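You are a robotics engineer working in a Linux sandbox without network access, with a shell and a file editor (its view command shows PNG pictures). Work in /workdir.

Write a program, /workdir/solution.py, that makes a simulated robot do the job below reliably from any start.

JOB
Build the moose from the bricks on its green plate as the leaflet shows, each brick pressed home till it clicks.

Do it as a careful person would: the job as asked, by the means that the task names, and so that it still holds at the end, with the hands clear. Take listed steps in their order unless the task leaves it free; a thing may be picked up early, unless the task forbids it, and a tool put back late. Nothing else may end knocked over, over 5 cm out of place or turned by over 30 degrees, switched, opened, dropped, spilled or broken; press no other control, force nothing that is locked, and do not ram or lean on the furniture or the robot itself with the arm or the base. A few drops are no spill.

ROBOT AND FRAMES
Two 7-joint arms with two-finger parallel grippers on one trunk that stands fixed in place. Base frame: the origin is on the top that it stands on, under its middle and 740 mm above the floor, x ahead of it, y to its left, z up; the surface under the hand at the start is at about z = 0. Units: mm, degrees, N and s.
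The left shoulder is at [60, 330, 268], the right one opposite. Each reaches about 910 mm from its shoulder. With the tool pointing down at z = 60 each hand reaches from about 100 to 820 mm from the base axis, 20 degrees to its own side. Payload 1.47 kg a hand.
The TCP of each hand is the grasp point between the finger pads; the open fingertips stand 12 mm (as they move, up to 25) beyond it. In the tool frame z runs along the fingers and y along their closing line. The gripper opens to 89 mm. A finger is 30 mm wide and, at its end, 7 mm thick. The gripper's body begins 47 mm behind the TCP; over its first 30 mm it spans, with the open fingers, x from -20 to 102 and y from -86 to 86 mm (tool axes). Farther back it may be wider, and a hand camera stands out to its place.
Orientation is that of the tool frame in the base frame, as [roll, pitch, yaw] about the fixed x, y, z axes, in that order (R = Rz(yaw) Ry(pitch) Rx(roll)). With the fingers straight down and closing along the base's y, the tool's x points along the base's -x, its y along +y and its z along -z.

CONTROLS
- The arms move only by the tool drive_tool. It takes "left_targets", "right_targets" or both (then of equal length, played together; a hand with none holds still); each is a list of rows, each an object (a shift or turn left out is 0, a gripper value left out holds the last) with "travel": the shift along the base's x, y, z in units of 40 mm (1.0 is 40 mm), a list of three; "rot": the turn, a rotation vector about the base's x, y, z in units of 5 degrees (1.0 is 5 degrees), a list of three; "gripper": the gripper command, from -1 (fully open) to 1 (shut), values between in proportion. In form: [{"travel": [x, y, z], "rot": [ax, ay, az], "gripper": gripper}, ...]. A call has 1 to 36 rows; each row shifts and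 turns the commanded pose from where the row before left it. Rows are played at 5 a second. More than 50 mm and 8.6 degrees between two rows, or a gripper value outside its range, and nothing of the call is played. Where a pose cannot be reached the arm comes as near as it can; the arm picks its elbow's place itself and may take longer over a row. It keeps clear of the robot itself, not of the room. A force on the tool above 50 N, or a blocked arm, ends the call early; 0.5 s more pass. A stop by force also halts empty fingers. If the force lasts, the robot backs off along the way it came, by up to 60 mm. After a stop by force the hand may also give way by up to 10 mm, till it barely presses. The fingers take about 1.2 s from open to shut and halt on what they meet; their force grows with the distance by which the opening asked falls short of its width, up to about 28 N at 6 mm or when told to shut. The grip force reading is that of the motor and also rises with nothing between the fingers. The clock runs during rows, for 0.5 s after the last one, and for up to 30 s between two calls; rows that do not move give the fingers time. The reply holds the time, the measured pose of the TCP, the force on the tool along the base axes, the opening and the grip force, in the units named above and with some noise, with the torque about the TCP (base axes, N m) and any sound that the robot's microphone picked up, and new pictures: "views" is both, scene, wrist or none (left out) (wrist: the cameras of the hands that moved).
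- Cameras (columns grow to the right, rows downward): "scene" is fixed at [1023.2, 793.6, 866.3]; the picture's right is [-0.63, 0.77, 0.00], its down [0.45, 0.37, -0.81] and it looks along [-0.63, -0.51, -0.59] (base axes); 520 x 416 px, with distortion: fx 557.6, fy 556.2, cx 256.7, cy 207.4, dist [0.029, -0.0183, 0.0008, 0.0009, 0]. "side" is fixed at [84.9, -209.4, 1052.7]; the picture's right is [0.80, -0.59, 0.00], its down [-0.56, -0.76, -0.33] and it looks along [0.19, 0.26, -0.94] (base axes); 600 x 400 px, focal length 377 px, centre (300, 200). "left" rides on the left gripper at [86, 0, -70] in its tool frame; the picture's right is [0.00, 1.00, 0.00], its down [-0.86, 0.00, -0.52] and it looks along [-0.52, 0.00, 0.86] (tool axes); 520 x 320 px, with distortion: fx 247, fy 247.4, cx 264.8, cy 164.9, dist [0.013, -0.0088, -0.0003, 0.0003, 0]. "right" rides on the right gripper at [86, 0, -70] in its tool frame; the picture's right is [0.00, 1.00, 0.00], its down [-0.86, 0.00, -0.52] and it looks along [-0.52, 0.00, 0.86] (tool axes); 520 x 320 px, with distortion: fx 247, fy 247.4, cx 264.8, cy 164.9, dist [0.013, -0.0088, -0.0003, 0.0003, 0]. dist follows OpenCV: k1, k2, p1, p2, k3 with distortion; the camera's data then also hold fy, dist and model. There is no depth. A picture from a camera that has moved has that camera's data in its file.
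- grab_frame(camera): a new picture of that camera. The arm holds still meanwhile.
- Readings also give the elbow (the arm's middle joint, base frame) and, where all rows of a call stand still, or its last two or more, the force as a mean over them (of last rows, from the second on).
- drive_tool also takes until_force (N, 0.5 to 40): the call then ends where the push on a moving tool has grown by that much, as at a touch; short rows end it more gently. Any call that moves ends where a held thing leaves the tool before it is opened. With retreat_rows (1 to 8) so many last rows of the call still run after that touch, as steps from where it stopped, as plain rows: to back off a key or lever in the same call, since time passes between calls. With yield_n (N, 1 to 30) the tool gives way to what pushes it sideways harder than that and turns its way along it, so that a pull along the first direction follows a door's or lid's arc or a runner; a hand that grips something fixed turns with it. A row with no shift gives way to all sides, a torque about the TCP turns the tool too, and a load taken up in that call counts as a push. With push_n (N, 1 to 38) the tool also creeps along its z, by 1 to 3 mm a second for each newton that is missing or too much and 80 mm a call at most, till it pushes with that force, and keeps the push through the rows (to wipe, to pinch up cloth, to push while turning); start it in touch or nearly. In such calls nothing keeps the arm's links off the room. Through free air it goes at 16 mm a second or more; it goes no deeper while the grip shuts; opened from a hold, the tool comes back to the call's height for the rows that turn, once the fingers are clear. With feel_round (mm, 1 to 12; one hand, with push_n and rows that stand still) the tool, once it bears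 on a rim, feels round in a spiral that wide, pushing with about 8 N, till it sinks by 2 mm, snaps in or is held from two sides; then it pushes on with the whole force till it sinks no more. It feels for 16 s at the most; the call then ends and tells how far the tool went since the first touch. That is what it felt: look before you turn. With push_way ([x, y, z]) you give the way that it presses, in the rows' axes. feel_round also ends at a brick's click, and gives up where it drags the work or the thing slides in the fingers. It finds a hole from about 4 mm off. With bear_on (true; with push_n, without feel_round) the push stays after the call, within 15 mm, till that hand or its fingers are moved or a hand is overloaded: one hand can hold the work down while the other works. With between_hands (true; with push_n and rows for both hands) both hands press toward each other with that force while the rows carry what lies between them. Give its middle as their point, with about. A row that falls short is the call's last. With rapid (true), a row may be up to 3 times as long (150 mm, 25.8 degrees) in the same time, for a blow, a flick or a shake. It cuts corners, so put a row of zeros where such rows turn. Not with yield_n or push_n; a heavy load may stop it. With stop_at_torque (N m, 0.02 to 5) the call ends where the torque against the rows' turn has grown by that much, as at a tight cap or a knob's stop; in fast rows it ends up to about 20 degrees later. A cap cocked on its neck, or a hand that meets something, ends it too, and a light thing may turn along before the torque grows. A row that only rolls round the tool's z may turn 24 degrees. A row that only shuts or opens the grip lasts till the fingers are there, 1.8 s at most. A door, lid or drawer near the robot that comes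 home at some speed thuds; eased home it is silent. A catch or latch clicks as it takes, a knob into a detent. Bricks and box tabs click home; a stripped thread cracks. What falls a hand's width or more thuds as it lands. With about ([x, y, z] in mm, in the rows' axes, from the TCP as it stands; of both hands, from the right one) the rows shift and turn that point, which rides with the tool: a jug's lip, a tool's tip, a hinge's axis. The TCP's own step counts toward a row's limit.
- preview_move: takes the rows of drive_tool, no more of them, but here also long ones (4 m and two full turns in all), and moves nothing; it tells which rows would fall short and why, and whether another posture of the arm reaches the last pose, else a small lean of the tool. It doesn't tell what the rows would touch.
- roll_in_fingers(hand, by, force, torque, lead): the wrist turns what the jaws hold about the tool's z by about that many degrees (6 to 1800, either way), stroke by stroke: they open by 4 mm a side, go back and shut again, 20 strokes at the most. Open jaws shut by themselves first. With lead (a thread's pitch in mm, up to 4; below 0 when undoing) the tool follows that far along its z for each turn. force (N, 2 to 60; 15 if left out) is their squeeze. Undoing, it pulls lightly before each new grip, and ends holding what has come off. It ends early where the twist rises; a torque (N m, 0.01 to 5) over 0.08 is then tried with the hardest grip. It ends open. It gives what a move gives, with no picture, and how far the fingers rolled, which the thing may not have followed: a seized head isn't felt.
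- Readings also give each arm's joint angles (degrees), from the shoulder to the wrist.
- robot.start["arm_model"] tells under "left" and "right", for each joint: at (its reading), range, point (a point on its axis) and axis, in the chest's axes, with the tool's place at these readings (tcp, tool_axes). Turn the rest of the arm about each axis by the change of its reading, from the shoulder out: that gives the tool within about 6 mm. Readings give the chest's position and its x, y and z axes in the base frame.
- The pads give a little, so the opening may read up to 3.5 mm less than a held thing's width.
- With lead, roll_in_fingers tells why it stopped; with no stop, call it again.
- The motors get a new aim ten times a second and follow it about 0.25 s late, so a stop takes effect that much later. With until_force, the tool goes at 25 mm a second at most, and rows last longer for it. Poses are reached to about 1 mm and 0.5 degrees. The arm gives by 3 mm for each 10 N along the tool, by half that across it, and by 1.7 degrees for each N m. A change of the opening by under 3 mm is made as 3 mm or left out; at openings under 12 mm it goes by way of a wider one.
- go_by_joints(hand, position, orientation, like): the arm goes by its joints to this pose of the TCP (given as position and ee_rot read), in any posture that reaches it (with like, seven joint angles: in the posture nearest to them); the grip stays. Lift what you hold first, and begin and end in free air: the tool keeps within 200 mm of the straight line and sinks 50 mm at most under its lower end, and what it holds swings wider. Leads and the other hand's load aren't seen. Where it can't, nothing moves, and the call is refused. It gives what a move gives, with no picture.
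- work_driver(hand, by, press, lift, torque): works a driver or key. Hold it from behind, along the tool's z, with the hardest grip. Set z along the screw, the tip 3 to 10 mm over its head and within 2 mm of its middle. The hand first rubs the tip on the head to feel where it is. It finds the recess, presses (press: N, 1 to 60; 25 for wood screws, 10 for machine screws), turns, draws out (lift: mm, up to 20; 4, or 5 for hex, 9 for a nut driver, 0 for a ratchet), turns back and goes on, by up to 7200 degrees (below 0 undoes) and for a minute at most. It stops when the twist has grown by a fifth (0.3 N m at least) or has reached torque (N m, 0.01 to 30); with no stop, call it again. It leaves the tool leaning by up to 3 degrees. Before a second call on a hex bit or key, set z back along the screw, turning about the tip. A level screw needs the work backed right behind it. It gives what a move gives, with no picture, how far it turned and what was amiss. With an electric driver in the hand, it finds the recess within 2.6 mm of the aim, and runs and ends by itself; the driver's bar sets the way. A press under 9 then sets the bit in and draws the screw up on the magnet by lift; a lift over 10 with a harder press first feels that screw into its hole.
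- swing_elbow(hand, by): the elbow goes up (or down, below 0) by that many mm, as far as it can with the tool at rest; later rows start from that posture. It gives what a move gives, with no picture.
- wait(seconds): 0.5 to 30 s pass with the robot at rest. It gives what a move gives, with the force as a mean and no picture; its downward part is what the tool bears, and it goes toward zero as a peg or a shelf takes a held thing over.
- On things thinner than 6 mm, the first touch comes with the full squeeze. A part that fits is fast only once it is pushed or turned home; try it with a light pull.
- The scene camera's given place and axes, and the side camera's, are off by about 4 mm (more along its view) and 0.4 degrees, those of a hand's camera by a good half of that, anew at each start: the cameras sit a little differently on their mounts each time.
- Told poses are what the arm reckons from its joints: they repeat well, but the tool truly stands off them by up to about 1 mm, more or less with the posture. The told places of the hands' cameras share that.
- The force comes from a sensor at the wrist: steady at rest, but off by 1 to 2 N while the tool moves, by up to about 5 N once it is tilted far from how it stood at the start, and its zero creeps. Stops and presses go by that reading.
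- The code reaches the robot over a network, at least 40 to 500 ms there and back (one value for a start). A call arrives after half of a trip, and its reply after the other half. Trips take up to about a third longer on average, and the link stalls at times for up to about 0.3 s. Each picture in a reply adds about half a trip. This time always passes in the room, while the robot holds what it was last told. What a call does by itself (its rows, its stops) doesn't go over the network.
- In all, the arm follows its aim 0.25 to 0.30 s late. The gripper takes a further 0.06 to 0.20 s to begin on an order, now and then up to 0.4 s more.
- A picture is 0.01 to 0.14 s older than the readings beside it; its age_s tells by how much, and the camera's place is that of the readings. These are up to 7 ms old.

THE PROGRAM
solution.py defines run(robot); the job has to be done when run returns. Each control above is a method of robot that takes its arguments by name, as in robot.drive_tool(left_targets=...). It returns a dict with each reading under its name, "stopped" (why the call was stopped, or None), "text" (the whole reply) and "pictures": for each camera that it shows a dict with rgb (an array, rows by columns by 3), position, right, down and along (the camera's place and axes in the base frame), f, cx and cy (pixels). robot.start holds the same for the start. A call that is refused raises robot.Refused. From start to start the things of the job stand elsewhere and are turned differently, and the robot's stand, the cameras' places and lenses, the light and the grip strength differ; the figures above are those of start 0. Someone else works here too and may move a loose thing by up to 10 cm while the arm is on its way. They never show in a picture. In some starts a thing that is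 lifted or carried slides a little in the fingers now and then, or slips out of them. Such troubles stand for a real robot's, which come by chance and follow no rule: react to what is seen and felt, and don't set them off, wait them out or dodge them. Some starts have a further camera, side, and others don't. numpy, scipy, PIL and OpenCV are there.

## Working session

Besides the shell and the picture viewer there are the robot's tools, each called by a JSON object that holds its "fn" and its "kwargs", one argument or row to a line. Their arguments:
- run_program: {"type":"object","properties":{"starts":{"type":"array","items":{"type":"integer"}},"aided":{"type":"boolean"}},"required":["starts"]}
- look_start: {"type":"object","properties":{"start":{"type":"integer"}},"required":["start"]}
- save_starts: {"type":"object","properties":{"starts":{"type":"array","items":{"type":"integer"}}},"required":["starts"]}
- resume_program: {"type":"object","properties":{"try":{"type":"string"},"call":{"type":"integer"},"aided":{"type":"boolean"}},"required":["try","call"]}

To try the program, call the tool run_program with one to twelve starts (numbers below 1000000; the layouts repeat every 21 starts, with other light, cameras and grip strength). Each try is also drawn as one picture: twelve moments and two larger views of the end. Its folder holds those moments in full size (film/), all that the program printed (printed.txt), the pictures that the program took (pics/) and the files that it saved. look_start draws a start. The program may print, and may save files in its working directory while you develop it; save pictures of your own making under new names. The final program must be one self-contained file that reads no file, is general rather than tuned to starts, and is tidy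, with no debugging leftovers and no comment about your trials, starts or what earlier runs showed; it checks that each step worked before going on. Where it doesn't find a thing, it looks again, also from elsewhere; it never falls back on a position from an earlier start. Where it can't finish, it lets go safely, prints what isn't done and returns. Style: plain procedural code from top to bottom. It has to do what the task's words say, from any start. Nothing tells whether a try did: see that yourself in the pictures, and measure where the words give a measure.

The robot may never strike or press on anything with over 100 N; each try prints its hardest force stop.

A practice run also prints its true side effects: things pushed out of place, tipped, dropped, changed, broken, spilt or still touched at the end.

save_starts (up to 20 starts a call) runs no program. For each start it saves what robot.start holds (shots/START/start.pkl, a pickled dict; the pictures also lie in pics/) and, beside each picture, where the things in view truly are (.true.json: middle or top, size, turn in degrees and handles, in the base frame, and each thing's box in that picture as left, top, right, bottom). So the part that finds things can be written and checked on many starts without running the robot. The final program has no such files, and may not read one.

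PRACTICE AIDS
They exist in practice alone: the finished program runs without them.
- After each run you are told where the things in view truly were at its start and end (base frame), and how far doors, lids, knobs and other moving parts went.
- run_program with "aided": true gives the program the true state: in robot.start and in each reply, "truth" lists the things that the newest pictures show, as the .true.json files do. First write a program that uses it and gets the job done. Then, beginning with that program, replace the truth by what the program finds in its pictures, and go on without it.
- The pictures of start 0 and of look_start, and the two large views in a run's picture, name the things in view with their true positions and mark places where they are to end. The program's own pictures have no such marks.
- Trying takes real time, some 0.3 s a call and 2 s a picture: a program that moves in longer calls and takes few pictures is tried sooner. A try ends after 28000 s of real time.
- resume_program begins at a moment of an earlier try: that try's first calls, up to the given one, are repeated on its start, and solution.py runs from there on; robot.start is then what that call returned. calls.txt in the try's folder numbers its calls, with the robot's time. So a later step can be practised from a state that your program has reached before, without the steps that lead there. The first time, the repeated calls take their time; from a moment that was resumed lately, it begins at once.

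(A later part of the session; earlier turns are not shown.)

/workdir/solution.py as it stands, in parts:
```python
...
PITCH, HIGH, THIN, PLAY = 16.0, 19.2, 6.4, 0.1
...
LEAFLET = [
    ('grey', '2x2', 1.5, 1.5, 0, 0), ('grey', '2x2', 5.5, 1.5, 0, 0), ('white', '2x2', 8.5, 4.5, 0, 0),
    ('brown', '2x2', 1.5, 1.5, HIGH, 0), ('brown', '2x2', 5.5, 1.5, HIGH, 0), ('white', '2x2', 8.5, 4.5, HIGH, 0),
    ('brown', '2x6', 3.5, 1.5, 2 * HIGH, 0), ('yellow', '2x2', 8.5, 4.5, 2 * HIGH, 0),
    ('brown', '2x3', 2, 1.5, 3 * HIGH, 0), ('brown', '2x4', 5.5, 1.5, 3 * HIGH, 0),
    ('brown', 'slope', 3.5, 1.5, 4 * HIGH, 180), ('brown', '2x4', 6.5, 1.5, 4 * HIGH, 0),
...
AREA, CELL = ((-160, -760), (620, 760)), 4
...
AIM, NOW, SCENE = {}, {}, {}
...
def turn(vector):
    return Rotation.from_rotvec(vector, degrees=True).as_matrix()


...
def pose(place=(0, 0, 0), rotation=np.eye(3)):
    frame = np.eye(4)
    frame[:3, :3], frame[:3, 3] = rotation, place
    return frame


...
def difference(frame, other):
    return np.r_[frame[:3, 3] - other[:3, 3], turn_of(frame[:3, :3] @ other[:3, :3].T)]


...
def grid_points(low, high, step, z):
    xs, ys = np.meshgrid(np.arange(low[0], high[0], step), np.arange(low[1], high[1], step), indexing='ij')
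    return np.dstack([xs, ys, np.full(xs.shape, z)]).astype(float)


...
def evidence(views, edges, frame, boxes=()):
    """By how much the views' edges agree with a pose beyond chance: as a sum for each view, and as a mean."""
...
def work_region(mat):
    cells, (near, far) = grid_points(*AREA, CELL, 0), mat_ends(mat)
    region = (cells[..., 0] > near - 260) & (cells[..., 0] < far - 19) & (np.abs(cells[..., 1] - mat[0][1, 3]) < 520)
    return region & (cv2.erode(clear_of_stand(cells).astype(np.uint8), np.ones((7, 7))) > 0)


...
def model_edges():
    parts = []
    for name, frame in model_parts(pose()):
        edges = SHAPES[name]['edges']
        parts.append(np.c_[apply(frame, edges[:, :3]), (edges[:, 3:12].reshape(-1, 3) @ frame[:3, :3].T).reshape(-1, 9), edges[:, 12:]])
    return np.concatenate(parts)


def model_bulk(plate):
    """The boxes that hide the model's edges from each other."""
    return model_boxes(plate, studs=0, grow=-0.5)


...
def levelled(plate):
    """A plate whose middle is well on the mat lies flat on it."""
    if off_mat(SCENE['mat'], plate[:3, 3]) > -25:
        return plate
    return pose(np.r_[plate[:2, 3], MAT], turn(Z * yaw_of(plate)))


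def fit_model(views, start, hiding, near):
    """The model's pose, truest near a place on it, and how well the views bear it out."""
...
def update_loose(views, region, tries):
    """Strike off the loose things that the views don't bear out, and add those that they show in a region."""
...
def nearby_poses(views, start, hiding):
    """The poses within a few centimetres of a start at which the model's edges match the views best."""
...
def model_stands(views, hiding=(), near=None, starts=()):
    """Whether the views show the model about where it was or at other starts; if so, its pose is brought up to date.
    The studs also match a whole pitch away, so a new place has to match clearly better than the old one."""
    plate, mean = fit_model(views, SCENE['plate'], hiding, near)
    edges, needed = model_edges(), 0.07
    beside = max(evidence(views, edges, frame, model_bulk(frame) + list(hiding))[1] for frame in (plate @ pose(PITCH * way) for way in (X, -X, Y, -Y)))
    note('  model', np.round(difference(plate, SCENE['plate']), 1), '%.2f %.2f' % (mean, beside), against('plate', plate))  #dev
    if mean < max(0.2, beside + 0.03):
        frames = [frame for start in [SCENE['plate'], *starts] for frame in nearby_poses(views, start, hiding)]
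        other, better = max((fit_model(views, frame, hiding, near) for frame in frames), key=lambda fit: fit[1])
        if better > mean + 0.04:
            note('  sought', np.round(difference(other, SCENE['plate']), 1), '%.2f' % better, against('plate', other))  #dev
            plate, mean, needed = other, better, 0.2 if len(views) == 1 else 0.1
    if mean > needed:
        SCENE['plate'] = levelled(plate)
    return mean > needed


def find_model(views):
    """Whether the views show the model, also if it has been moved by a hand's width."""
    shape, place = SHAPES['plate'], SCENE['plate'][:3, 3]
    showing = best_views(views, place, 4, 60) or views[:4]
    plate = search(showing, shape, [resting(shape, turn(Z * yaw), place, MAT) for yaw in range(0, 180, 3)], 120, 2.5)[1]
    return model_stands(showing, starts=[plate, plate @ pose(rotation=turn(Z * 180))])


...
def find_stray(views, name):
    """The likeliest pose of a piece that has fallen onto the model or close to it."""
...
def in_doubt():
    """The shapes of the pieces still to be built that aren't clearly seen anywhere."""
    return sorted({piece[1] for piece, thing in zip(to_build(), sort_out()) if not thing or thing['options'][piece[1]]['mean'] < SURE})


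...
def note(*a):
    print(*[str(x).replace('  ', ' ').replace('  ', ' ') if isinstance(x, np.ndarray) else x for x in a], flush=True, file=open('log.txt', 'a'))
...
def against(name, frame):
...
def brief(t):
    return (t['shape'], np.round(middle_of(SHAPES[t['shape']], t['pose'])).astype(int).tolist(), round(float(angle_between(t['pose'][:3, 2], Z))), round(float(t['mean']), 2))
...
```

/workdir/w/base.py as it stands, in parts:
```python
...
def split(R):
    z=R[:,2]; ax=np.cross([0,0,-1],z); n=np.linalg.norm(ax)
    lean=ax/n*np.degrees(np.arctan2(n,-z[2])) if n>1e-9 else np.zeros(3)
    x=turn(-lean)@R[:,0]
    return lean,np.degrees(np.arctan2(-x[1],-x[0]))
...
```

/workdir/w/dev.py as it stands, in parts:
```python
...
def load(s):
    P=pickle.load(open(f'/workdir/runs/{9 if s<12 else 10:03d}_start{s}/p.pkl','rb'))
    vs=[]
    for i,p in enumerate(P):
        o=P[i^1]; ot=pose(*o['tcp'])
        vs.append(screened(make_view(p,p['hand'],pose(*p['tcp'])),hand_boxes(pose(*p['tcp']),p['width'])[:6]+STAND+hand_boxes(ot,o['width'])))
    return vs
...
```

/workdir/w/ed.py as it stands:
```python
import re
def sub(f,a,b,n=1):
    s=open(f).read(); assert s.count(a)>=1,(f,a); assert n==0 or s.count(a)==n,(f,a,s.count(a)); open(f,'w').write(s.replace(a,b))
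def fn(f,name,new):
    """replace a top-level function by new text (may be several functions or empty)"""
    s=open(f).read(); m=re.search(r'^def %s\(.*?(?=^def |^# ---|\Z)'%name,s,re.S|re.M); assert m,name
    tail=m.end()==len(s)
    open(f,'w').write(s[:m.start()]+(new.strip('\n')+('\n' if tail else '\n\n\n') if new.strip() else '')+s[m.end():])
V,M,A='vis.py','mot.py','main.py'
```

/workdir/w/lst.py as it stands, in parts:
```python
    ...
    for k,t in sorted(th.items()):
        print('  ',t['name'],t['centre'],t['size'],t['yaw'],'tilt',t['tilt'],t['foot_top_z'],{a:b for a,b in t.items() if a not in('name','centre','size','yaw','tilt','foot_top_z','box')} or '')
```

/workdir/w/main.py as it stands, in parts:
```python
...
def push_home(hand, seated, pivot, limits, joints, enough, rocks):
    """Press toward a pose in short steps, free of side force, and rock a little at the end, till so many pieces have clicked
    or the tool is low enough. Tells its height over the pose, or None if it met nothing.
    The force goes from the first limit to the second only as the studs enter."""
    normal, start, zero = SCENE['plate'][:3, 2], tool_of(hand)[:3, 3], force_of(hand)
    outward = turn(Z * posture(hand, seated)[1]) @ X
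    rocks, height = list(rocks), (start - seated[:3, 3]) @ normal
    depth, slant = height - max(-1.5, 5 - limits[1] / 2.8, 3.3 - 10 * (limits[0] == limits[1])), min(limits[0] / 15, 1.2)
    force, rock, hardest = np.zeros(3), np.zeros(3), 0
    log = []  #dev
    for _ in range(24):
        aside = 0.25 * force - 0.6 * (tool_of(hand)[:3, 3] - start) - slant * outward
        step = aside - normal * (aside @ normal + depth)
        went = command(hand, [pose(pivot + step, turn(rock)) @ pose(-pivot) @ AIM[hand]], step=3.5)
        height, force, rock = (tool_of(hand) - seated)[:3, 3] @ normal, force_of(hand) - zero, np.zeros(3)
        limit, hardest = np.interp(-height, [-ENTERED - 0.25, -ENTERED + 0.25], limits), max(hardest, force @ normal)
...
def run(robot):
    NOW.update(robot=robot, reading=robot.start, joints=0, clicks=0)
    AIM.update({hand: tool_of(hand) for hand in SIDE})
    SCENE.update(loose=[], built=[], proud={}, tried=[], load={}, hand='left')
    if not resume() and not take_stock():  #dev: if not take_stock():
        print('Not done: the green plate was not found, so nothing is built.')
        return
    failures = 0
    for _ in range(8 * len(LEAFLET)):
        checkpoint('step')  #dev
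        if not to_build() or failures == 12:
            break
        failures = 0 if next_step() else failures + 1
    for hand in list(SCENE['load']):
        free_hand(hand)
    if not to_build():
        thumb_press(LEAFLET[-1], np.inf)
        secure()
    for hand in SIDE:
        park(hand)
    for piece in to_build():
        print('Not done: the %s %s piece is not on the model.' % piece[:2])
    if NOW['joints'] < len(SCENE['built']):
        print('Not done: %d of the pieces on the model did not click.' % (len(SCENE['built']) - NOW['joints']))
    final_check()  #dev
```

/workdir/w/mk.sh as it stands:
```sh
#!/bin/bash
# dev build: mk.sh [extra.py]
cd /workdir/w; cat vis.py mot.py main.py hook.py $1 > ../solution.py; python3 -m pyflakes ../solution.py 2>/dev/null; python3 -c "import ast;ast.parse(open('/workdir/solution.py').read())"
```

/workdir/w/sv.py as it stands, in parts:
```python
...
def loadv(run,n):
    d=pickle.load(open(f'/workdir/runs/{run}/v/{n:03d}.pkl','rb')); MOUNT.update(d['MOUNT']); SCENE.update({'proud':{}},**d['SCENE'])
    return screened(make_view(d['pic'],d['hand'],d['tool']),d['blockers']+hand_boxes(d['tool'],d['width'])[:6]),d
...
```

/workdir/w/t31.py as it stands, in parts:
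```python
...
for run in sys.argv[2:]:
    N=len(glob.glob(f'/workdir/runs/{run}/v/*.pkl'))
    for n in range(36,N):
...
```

```bash
cd /workdir/w && python3 - <<'E'
from ed import *
sub(A,"""    The studs also match a whole pitch away, so a new place has to match clearly better than the old one.\"\"\"""","""    The studs also match a whole pitch away, so a new place has to match clearly better than the old one, in several views.\"\"\"""")
sub(A,"plate, mean, needed = other, better, 0.2 if len(views) == 1 else 0.1","plate, mean, needed = other, better, 0.1 if len(views) > 1 else np.inf")
E
./mk.sh; cat > t32.py <<'E'
from sv import *
import solution as S, time, glob
out=[]
S.note=lambda *a: out.append(' '.join(str(x) for x in a))
rng=np.random.default_rng(int(sys.argv[1]))
for run in sys.argv[2:]:
    N=len(glob.glob(f'/workdir/runs/{run}/v/*.pkl'))
    # triples of high views over the plate
    D=[]
    for n in range(36,N):
        d=pickle.load(open(f'/workdir/runs/{run}/v/{n:03d}.pkl','rb'))
        if d['tool'][2,3]>185 and np.linalg.norm(d['tool'][:2,3]-d['SCENE']['plate'][:2,3])<150 and (abs(d['tool'][2,3]-190)<2 or abs(d['tool'][2,3]-240)<2): D.append(n)
    T=[]
    for n in D:
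        if n+1 in D and n+2 in D and (not T or n>T[-1]+2): T.append(n)
    for ns in [[28,29,30]]+[[n,n+1,n+2] for n in T[:3]]:
        L=[loadv(run,n) for n in ns]; vs=[l[0] for l in L]; d=L[-1][1]
        if ns[0]==28: loadv(run,36)
        S.NOW['truth']=d['truth']; t=time.time(); out.clear()
        ok=find_model(vs); p1=SCENE['plate']
        line=f"{run} {ns[0]} b{len(SCENE['built'])} {ok} {time.time()-t:.1f}s "+' | '.join(o.split('] ',1)[1] for o in out)
        res=[]
        for k in range(4):
            a=rng.uniform(0,6.28); r=rng.uniform(15,100)
            SCENE['plate']=pose((r*np.cos(a),r*np.sin(a),0))@p1@pose(rotation=turn(Z*rng.uniform(-35,35))); out.clear()
            ok=find_model(vs); e=np.linalg.norm(difference(SCENE['plate'],p1)[:2]); y=abs(difference(SCENE['plate'],p1)[5])
            res.append('%d:%s'%(r,'-' if not ok else 'found' if e<1.5 and (y<3 or not SCENE['built']) else 'WRONG')+' '+out[-1].split('] ',1)[1][:5])
        print(line.replace('v-1 ',''),'||',res,flush=True)
E
(OMP_NUM_THREADS=1 python3 t32.py 1 $(cd ../runs; ls -d 020*) > o0.txt 2>&1 &) ; OMP_NUM_THREADS=1 timeout 560 python3 t32.py 2 $(cd ../runs; ls -d 018*) > o1.txt 2>&1; sleep 5; cat o0.txt o1.txt | cut -c1-230
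```

```text
020_start51 28 b0 True 0.4s 0.46 0.35 err [-0.0, -0.5, 0.4] 0.3 || ['95:found 0.45 ', '41:found 0.46 ', '49:found 0.46 ', '79:found 0.46 ']
020_start54 28 b0 True 0.4s 0.34 0.24 err [0.3, 0.5, 0.2] 0.5 || ['82:found 0.34 ', '26:found 0.34 ', '37:found 0.34 ', '56:found 0.34 ']
020_start54 50 b4 True 0.2s 0.40 0.08 err [-0.1, 0.4, 0.1] -0.1 || ['76:found 0.40 ', '28:found 0.40 ', '24:found 0.41 ', '67:found 0.40 ']
020_start55 28 b0 True 0.3s 0.42 0.32 err [0.1, 0.5, 0.9] 0.7 || ['59:found 0.42 ', '69:found 0.42 ', '37:found 0.42 ', '58:found 0.42 ']
020_start56 28 b0 True 0.3s 0.41 0.29 err [-0.1, -0.3, 0.3] 0.5 || ['84:found 0.41 ', '31:found 0.41 ', '21:found 0.41 ', '89:found 0.41 ']
020_start57 28 b0 True 0.3s 0.39 0.26 err [1.0, -0.6, 0.2] -0.4 || ['15:found 0.39 ', '86:found 0.25 ', '69:found 0.27 ', '27:found 0.39 ']
020_start57 51 b3 True 0.3s 0.26 0.02 err [-0.0, -0.5, -0.6] 0.4 || ['50:found 0.15 ', '72:found 0.15 ', '90:found 0.15 ', '80:found 0.15 ']
020_start57 61 b4 True 0.3s 0.20 0.00 err [0.0, -0.4, -0.7] 0.3 || ['20:- 0.10 ', '46:- 0.10 ', '30:found 0.20 ', '37:- 0.10 ']
020_start58 28 b0 True 0.3s 0.45 0.34 err [0.6, 0.3, 0.3] 0.4 || ['68:found 0.45 ', '70:found 0.45 ', '68:found 0.45 ', '61:found 0.45 ']
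020_start58 58 b6 True 0.3s 0.29 0.03 err [0.8, 1.0, 0.9] -0.5 || ['35:found 0.29 ', '36:found 0.29 ', '25:found 0.29 ', '71:found 0.29 ']
020_start59 28 b0 True 0.4s 0.44 0.33 err [0.8, 0.2, 0.3] 0.5 || ['86:found 0.44 ', '53:found 0.44 ', '32:found 0.44 ', '41:found 0.44 ']
020_start60 28 b0 True 0.4s 0.33 0.25 err [0.2, -0.1, 0.3] 0.0 || ['80:found 0.33 ', '65:found 0.33 ', '57:found 0.33 ', '33:found 0.33 ']
020_start60 40 b1 True 0.3s 0.33 0.18 err [0.3, 0.0, -0.0] 0.0 || ['81:found 0.33 ', '59:found 0.33 ', '49:found 0.33 ', '25:found 0.33 ']
020_start60 137 b11 False 8.8s -0.24 -0.21 | -0.17 v-1 || ['48:- -0.21', '48:- -0.20', '73:- -0.21', '48:- -0.16']
020_start60 141 b11 False 8.2s -0.24 -0.21 | -0.15 v-1 || ['98:- -0.18', '69:- -0.17', '57:- -0.17', '97:- -0.12']
020_start61 28 b0 True 0.4s 0.48 0.35 err [0.5, -0.2, 0.5] -0.1 || ['52:found 0.48 ', '16:found 0.48 ', '37:found 0.48 ', '83:found 0.48 ']
020_start61 37 b0 True 0.2s 0.42 0.30 err [0.1, 0.2, 0.4] 0.1 || ['79:found 0.44 ', '46:found 0.42 ', '33:found 0.45 ', '82:found 0.44 ']
020_start67 28 b0 True 0.4s 0.42 0.28 err [-0.4, 0.7, 0.0] 0.3 || ['77:found 0.42 ', '81:found 0.42 ', '96:found 0.42 ', '59:found 0.42 ']
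020_start67 69 b14 True 9.1s 0.08 -0.05 err [-1.0, 1.3, 0.3] -0.4 || ['30:- 0.08 ', '28:- 0.08 ', '58:- 0.09 ', '38:- 0.08 ']
018_start10 28 b0 True 0.4s 0.42 0.31 err [0.2, -0.1, 0.4] 0.4 || ['40:found 0.42 ', '66:found 0.42 ', '19:found 0.42 ', '62:found 0.42 ']
018_start42 28 b0 True 0.4s 0.48 0.35 err [-0.7, -0.5, -0.2] 0.3 || ['71:found 0.40 ', '97:found 0.39 ', '30:found 0.48 ', '90:found 0.40 ']
018_start43 28 b0 True 0.3s 0.42 0.33 err [-0.5, -0.4, 0.3] 0.5 || ['93:found 0.42 ', '24:found 0.42 ', '90:found 0.42 ', '69:found 0.42 ']
018_start44 28 b0 True 0.3s 0.48 0.36 err [0.2, 0.5, 0.4] 0.0 || ['65:found 0.48 ', '90:found 0.48 ', '57:found 0.48 ', '59:found 0.48 ']
018_start44 97 b19 True 9.0s -0.13 -0.12 err [7.7, 1.5, 0.2] 0.6 | 0.31 err [0.2, 0.8, 0.7] 0.4 || ['18:found 0.31 ', '91:found 0.31 ', '97:found 0.35 ', '49:found 0.31 ']
018_start44 100 b19 True 9.6s -0.11 -0.11 err [7.3, 1.1, 0.8] 0.9 | 0.31 err [0.3, 0.6, 1.5] 0.5 || ['30:found 0.31 ', '16:found 0.31 ', '53:found 0.31 ', '57:found 0.31 ']
018_start44 105 b19 True 9.7s -0.14 -0.11 err [7.6, 1.3, 0.2] 0.7 | 0.30 err [0.2, 0.5, 0.9] 0.4 || ['63:found 0.30 ', '97:- -0.09', '62:found 0.30 ', '93:found 0.32 ']
018_start45 28 b0 True 0.4s 0.41 0.30 err [0.2, -0.3, 0.3] 0.4 || ['40:found 0.41 ', '24:found 0.41 ', '52:found 0.41 ', '48:found 0.41 ']
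018_start45 37 b0 True 0.4s 0.30 0.19 err [0.1, -0.2, 0.4] 0.5 || ['15:found 0.30 ', '52:found 0.30 ', '39:found 0.30 ', '20:found 0.30 ']
018_start46 28 b0 True 0.4s 0.33 0.21 err [0.3, -0.0, 0.5] 0.4 || ['80:found 0.33 ', '53:found 0.33 ', '88:found 0.33 ', '98:found 0.30 ']
018_start46 43 b3 True 0.3s 0.43 0.12 err [0.8, -1.2, 0.3] -0.0 || ['36:found 0.43 ', '52:found 0.43 ', '61:found 0.43 ', '97:found 0.43 ']
018_start46 50 b4 True 0.3s 0.28 0.04 err [0.5, 0.2, 0.3] -0.2 || ['18:found 0.28 ', '75:found 0.28 ', '39:found 0.28 ', '92:found 0.27 ']
018_start46 83 b16 True 0.5s 0.22 -0.07 err [-0.0, 0.2, 0.9] 0.4 || ['36:found 0.22 ', '24:found 0.22 ', '35:found 0.22 ', '74:found 0.22 ']
018_start47 28 b0 True 0.3s 0.45 0.30 err [-0.5, -0.7, 0.2] -0.1 || ['65:found 0.45 ', '90:found 0.45 ', '48:found 0.45 ', '75:found 0.45 ']
018_start47 92 b19 True 10.9s -0.15 0.00 | 0.16 err [-0.6, -0.8, -0.0] 0.0 || ['37:found 0.16 ', '40:found 0.16 ', '28:found 0.16 ', '56:found 0.16 ']
018_start47 96 b19 True 10.5s -0.16 -0.02 | 0.17 err [-0.7, -0.7, -0.1] 0.1 || ['89:found 0.16 ', '20:found 0.17 ', '16:found 0.17 ', '92:found 0.17 ']
```

```bash
cd /workdir/w && python3 - <<'E'
from ed import *
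fn(A,'model_stands','''
def model_stands(views, hiding=(), near=None, starts=()):
    """Whether the views show the model about where it was or at other starts; if so, its pose is brought up to date.
    The studs also match a whole pitch away, so a new place has to match clearly better than the old one, in several views."""
    plate, mean = fit_model(views, SCENE['plate'], hiding, near)
    edges, neighbours = model_edges(), [plate @ pose(PITCH * way) for way in (X, -X, Y, -Y)]
    beside = max(evidence(views, edges, frame, model_bulk(frame) + list(hiding))[1] for frame in neighbours)
    note('  model', np.round(difference(plate, SCENE['plate']), 1), '%.2f %.2f' % (mean, beside), against('plate', plate))  #dev
    if mean < max(0.2, beside + 0.03):
        frames = [frame for start in [SCENE['plate'], *starts] for frame in nearby_poses(views, start, hiding)]
        other, better = max((fit_model(views, frame, hiding, near) for frame in frames), key=lambda fit: fit[1])
        if better > mean + 0.04:
            note('  sought', np.round(difference(other, SCENE['plate']), 1), '%.2f' % better, against('plate', other))  #dev
            if len(views) == 1:
                return False
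            plate, mean = other, better
    if mean > 0.04:
        SCENE['plate'] = levelled(plate)
    return mean > 0.04
''')
E
./mk.sh; cat > t33.py <<'E'
from sv import *
import solution as S, time, glob
S.note=lambda *a: print('    ',*a)
def T(d): return [(t['name'],np.round(t['centre']).tolist(),round(t['tilt'])) for t in d['truth'] if t['tilt']>40 or 25<t['centre'][2]<40 and t['foot_top_z'][0]>17 and t['foot_top_z'][0]<22]
for a in sys.argv[1:]:
    run,n,mode=a.split(':'); n=int(n)
    L=[loadv(run,k) for k in (n,n+1,n+2)]; vs=[l[0] for l in L]; d=L[-1][1]; S.NOW['truth']=d['truth']
    SCENE['built']=[min(LEAFLET,key=lambda p:(p[:2]!=q[:2])*100+np.abs(np.subtract(p[2:5],q[2:5])).sum()) for q in SCENE['built']]
    print(a,'built',len(SCENE['built']),'plate',np.round(SCENE['plate'][:3,3]),'doubt',in_doubt(),T(d),[brief(t) for t in SCENE['loose'] if t['mean']<0.2])
    t=time.time()
    place=np.mean([v['tool'][:3,3] for v in vs],0)
    cells = grid_points(*AREA, CELL, 0)
    if 'l' in mode:
        update_loose(vs, work_region(SCENE['mat']) & (np.linalg.norm((cells - place)[..., :2], axis=-1) < 200), 12); print('    %.1fs'%(time.time()-t),'doubt',in_doubt())
    if 's' in mode:
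        t=time.time(); find_model(vs)
        for name in in_doubt(): g=find_stray(vs,name)
        print('    %.1fs'%(time.time()-t))
E
(OMP_NUM_THREADS=1 python3 t33.py 017_start2:76:ls 017_start13:90:ls 017_start13:94:ls 017_start5:85:ls > o0.txt 2>&1 &) ; OMP_NUM_THREADS=1 timeout 560 python3 t33.py 017_start3:71:ls 017_start2:80:ls 017_start5:97:ls 020_start57:61:ls 018_start46:83:ls  > o1.txt 2>&1; sleep 15; cat o0.txt o1.txt | cut -c1-430
```

```text
017_start2:76:ls built 6 plate [302.  27.   9.] doubt ['2x2', '2x4', 'slope'] [('white two-by-two brick', [473.0, 92.0, 25.0], 90), ('white two-by-two brick', [313.0, -4.0, 31.0], 0)] []
       loose 9 [('slope', [366, 186, 19], 0, 0.48), ('2x2', [473, 93, 25], 90, 0.45), ('2x2', [356, 47, 25], 90, 0.3), ('slope', [393, 164, 16], 134, 0.13)] missing [11]
    9.7s doubt ['2x4']
       model [-0.4  0.1 -1.  -0.1  0.2 -0.1] 0.02 -0.04 v-1 err [-0.2, -0.8, -0.7] -0.1
       stray [('2x4', [288, 46, 31], 84, 0.13, 14), ('2x4', [285, 45, 41], 81, 0.14, 13)]
    14.2s
017_start13:90:ls built 5 plate [347. -74.   9.] doubt ['2x2', '2x4'] [('grey two-by-two brick', [304.0, -293.0, 21.0], 180), ('white two-by-two brick', [453.0, 18.0, 25.0], 90), ('brown two-by-four brick', [366.0, -255.0, 21.0], 180)] []
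       loose 11 [('2x4', [366, -255, 23], 180, 0.54), ('2x2', [305, -293, 23], 180, 0.52), ('2x6', [161, -445, 19], 0, 0.1), ('2x4', [167, -420, 16], 86, 0.11), ('flat', [203, -487, 8], 26, 0.1), ('2x2', [183, -397, 16], 87, 0.12), ('2x2', [183, -378, 19], 74, 0.12), ('2x2', [180, -289, 17], 88, 0.07), ('round', [403, -67, 17], 90, 0.13)] missing []
    18.8s doubt ['2x2']
       model [ 0.8  0.9 -0.   0.1  0.1  0.4] 0.23 0.10 v-1 err [-0.4, 0.8, 0.3] -0.1
       stray [('2x2', [395, -64, 25], 90, 0.16, 11), ('2x2', [333, -82, 23], 180, 0.11, 8)]
    1.9s
017_start13:94:ls built 5 plate [347. -74.   9.] doubt ['2x2', '2x4'] [('grey two-by-two brick', [304.0, -293.0, 21.0], 180), ('white two-by-two brick', [453.0, 18.0, 25.0], 90), ('yellow two-by-two brick', [306.0, -194.0, 25.0], 90), ('brown two-by-four brick', [366.0, -255.0, 21.0], 180)] []
       loose 10 [('2x4', [366, -255, 23], 180, 0.62), ('2x2', [305, -293, 23], 180, 0.59), ('2x4', [456, 13, 25], 90, 0.27), ('2x2', [305, -192, 25], 90, 0.4), ('2x2', [411, -47, 25], 90, 0.35), ('2x4', [169, -241, 21], 99, 0.09), ('2x4', [169, -288, 15], 87, 0.09), ('2x4', [404, -64, 41], 90, 0.09), ('round', [443, -22, 17], 90, 0.11), ('round', [446, 20, 17], 90, 0.08)] missing []
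    10.3s doubt []
       model [ 1.3  0.5  0.9  0.3 -0.5  0.4] 0.12 0.00 v-1 err [-0.0, 0.4, 1.2] -0.1
    11.5s
017_start5:85:ls built 5 plate [310. -85.   9.] doubt ['2x2', '2x4', 'slope'] [('brown two-by-two sloped brick', [347.0, 230.0, 25.0], 90)] []
       loose 11 [('2x2', [349, 228, 25], 90, 0.36), ('2x4', [269, 331, 20], 85, 0.16), ('2x4', [419, 367, 25], 85, 0.16), ('flat', [185, 406, 10], 26, 0.16), ('slope', [217, 335, 12], 133, 0.17), ('2x4', [194, 382, 24], 81, 0.09), ('slope', [184, 342, 11], 128, 0.1), ('slope', [250, 379, 8], 135, 0.1), ('slope', [433, 343, 14], 126, 0.11), ('slope', [368, 377, 17], 134, 0.06)] missing []
    31.9s doubt []
       model [-0.5 -2.3 -0.9 -0.  -0.  -0.5] 0.28 0.03 v-1 err [-0.1, -2.0, -0.6] -1.0
    0.4s
21 ', '23:found 0.21 ', '66:found 0.21 ']
020_start74 28 b0 True 0.4s 0.42 0.32 err [0.6, -0.1, 0.4] -0.3 || ['73:found 0.42 ', '16:found 0.42 ', '50:found 0.42 ', '41:found 0.42 ']
017_start3:71:ls built 6 plate [347. 127.   9.] doubt ['2x2', '2x4', 'slope'] [('white two-by-two brick', [353.0, 67.0, 31.0], 0), ('brown two-by-two sloped brick', [374.0, 233.0, 15.0], 140)] []
       loose 8 [('2x4', [157, 15, 10], 0, 0.52), ('2x2', [428, 101, 23], 180, 0.52), ('2x2', [251, -95, 19], 0, 0.57), ('2x4', [396, 161, 25], 90, 0.41), ('slope', [187, 41, 14], 129, 0.41), ('slope', [183, 154, 17], 126, 0.35), ('2x4', [175, 180, 28], 84, 0.18), ('2x2', [428, 200, 25], 90, 0.26), ('2x6', [218, 103, 10], 33, 0.06)] missing []
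    19.1s doubt []
       model [-0.7  0.8  0.1  0.6  0.6 -0.5] -0.01 -0.05 v-1 err [-0.7, 0.4, 0.4] -0.7
    11.8s
017_start2:80:ls built 6 plate [302.  27.   9.] doubt ['2x2', '2x4', 'slope'] [('white two-by-two brick', [473.0, 92.0, 25.0], 90), ('brown two-by-two brick', [399.0, -54.0, 21.0], 180), ('white two-by-two brick', [310.0, -3.0, 31.0], 0)] []
       loose 8 [('2x4', [150, -76, 10], 0, 0.5), ('2x2', [399, -54, 23], 180, 0.58), ('slope', [367, 186, 19], 0, 0.55), ('2x6', [529, 94, 16], 23, 0.24), ('2x2', [475, 94, 25], 90, 0.29), ('2x4', [561, 111, 13], 174, 0.2), ('slope', [217, 44, 14], 132, 0.2), ('2x4', [370, -1, 25], 90, 0.1), ('2x2', [350, 52, 25], 90, 0.23), ('flat', [572, 29, 7], 9, 0.06)] missing []
    14.4s doubt []
       model [ 0.1  0.5 -0.8 -0.5  0.8 -0.2] 0.01 -0.07 v-1 err [0.5, -0.3, -0.5] -0.2
    11.2s
017_start5:97:ls built 5 plate [310. -85.   9.] doubt ['2x2', '2x4', 'slope'] [('brown two-by-two brick', [258.0, 236.0, 21.0], 180), ('white two-by-two brick', [249.0, -95.0, 31.0], 0), ('brown two-by-two sloped brick', [347.0, 230.0, 25.0], 90)] []
       loose 10 [('2x4', [349, -247, 19], 0, 0.53), ('2x2', [340, -136, 25], 90, 0.39), ('2x4', [191, -92, 25], 90, 0.24), ('2x2', [191, -161, 25], 90, 0.23), ('slope', [185, -1, 13], 129, 0.29), ('2x4', [169, 23, 18], 80, 0.13), ('slope', [217, 47, 17], 119, 0.2), ('slope', [61, -36, 7], 134, 0.2)] missing []
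    29.7s doubt []
       model [ 0.4 -0.3 -1.   0.5 -0.1  0.3] 0.01 -0.06 v-1 err [0.7, -0.1, -0.7] -0.3
    10.6s
020_start57:61:ls built 4 plate [ 193. -115.    9.] doubt [] [('white two-by-two brick', [251.0, -76.0, 34.0], 12)] []
       loose 15 [('long slope', [183, 104, 10], 0, 0.1), ('round', [152, 88, 10], 0, 0.07)] missing []
    9.0s doubt []
       model [ 0.3  0.7 -0.5 -0.1 -0.  -0.8] 0.20 0.00 v-1 err [0.0, -0.4, -0.7] 0.3
    0.4s
018_start46:83:ls built 16 plate [322.  67.   9.] doubt ['round'] [] [('round', [246, 479, 8], 90, 0.09)]
       loose 3 [('2x6', [154, 248, 18], 5, 0.06), ('flat', [152, -123, 3], 6, 0.08), ('long slope', [184, 201, 10], 11, 0.09), ('slope', [209, 117, 15], 31, 0.08), ('round', [192, -93, 9], 80, 0.1), ('round', [311, 124, 17], 90, 0.13)] missing []
    4.8s doubt ['round']
       model [ 0.1  0.1  0.6 -0.1 -0.1 -0.1] 0.22 -0.07 v-1 err [-0.0, 0.2, 0.9] 0.4
       stray [('round', [310, 126, 17], 90, 0.02, 1), ('round', [312, 128, 19], 86, 0.02, 0)]
    1.5s
```

```bash
cd /workdir/w && python3 - <<'E'
from ed import *
sub(A,"height - max(-1.5, 5 - limits[1] / 2.8, 3.3 - 10 * (limits[0] == limits[1])), min","height - (3.3 if limits[0] < 5 else -1.5), min")
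sub(A,"failures == 12","failures == 15")
E
./mk.sh; pkill -f t3[23].py; mkdir -p bak21; cp vis.py mot.py main.py hook.py bak21/
```

```text
pkill: only one pattern can be provided
Try `pkill --help' for more information.
```

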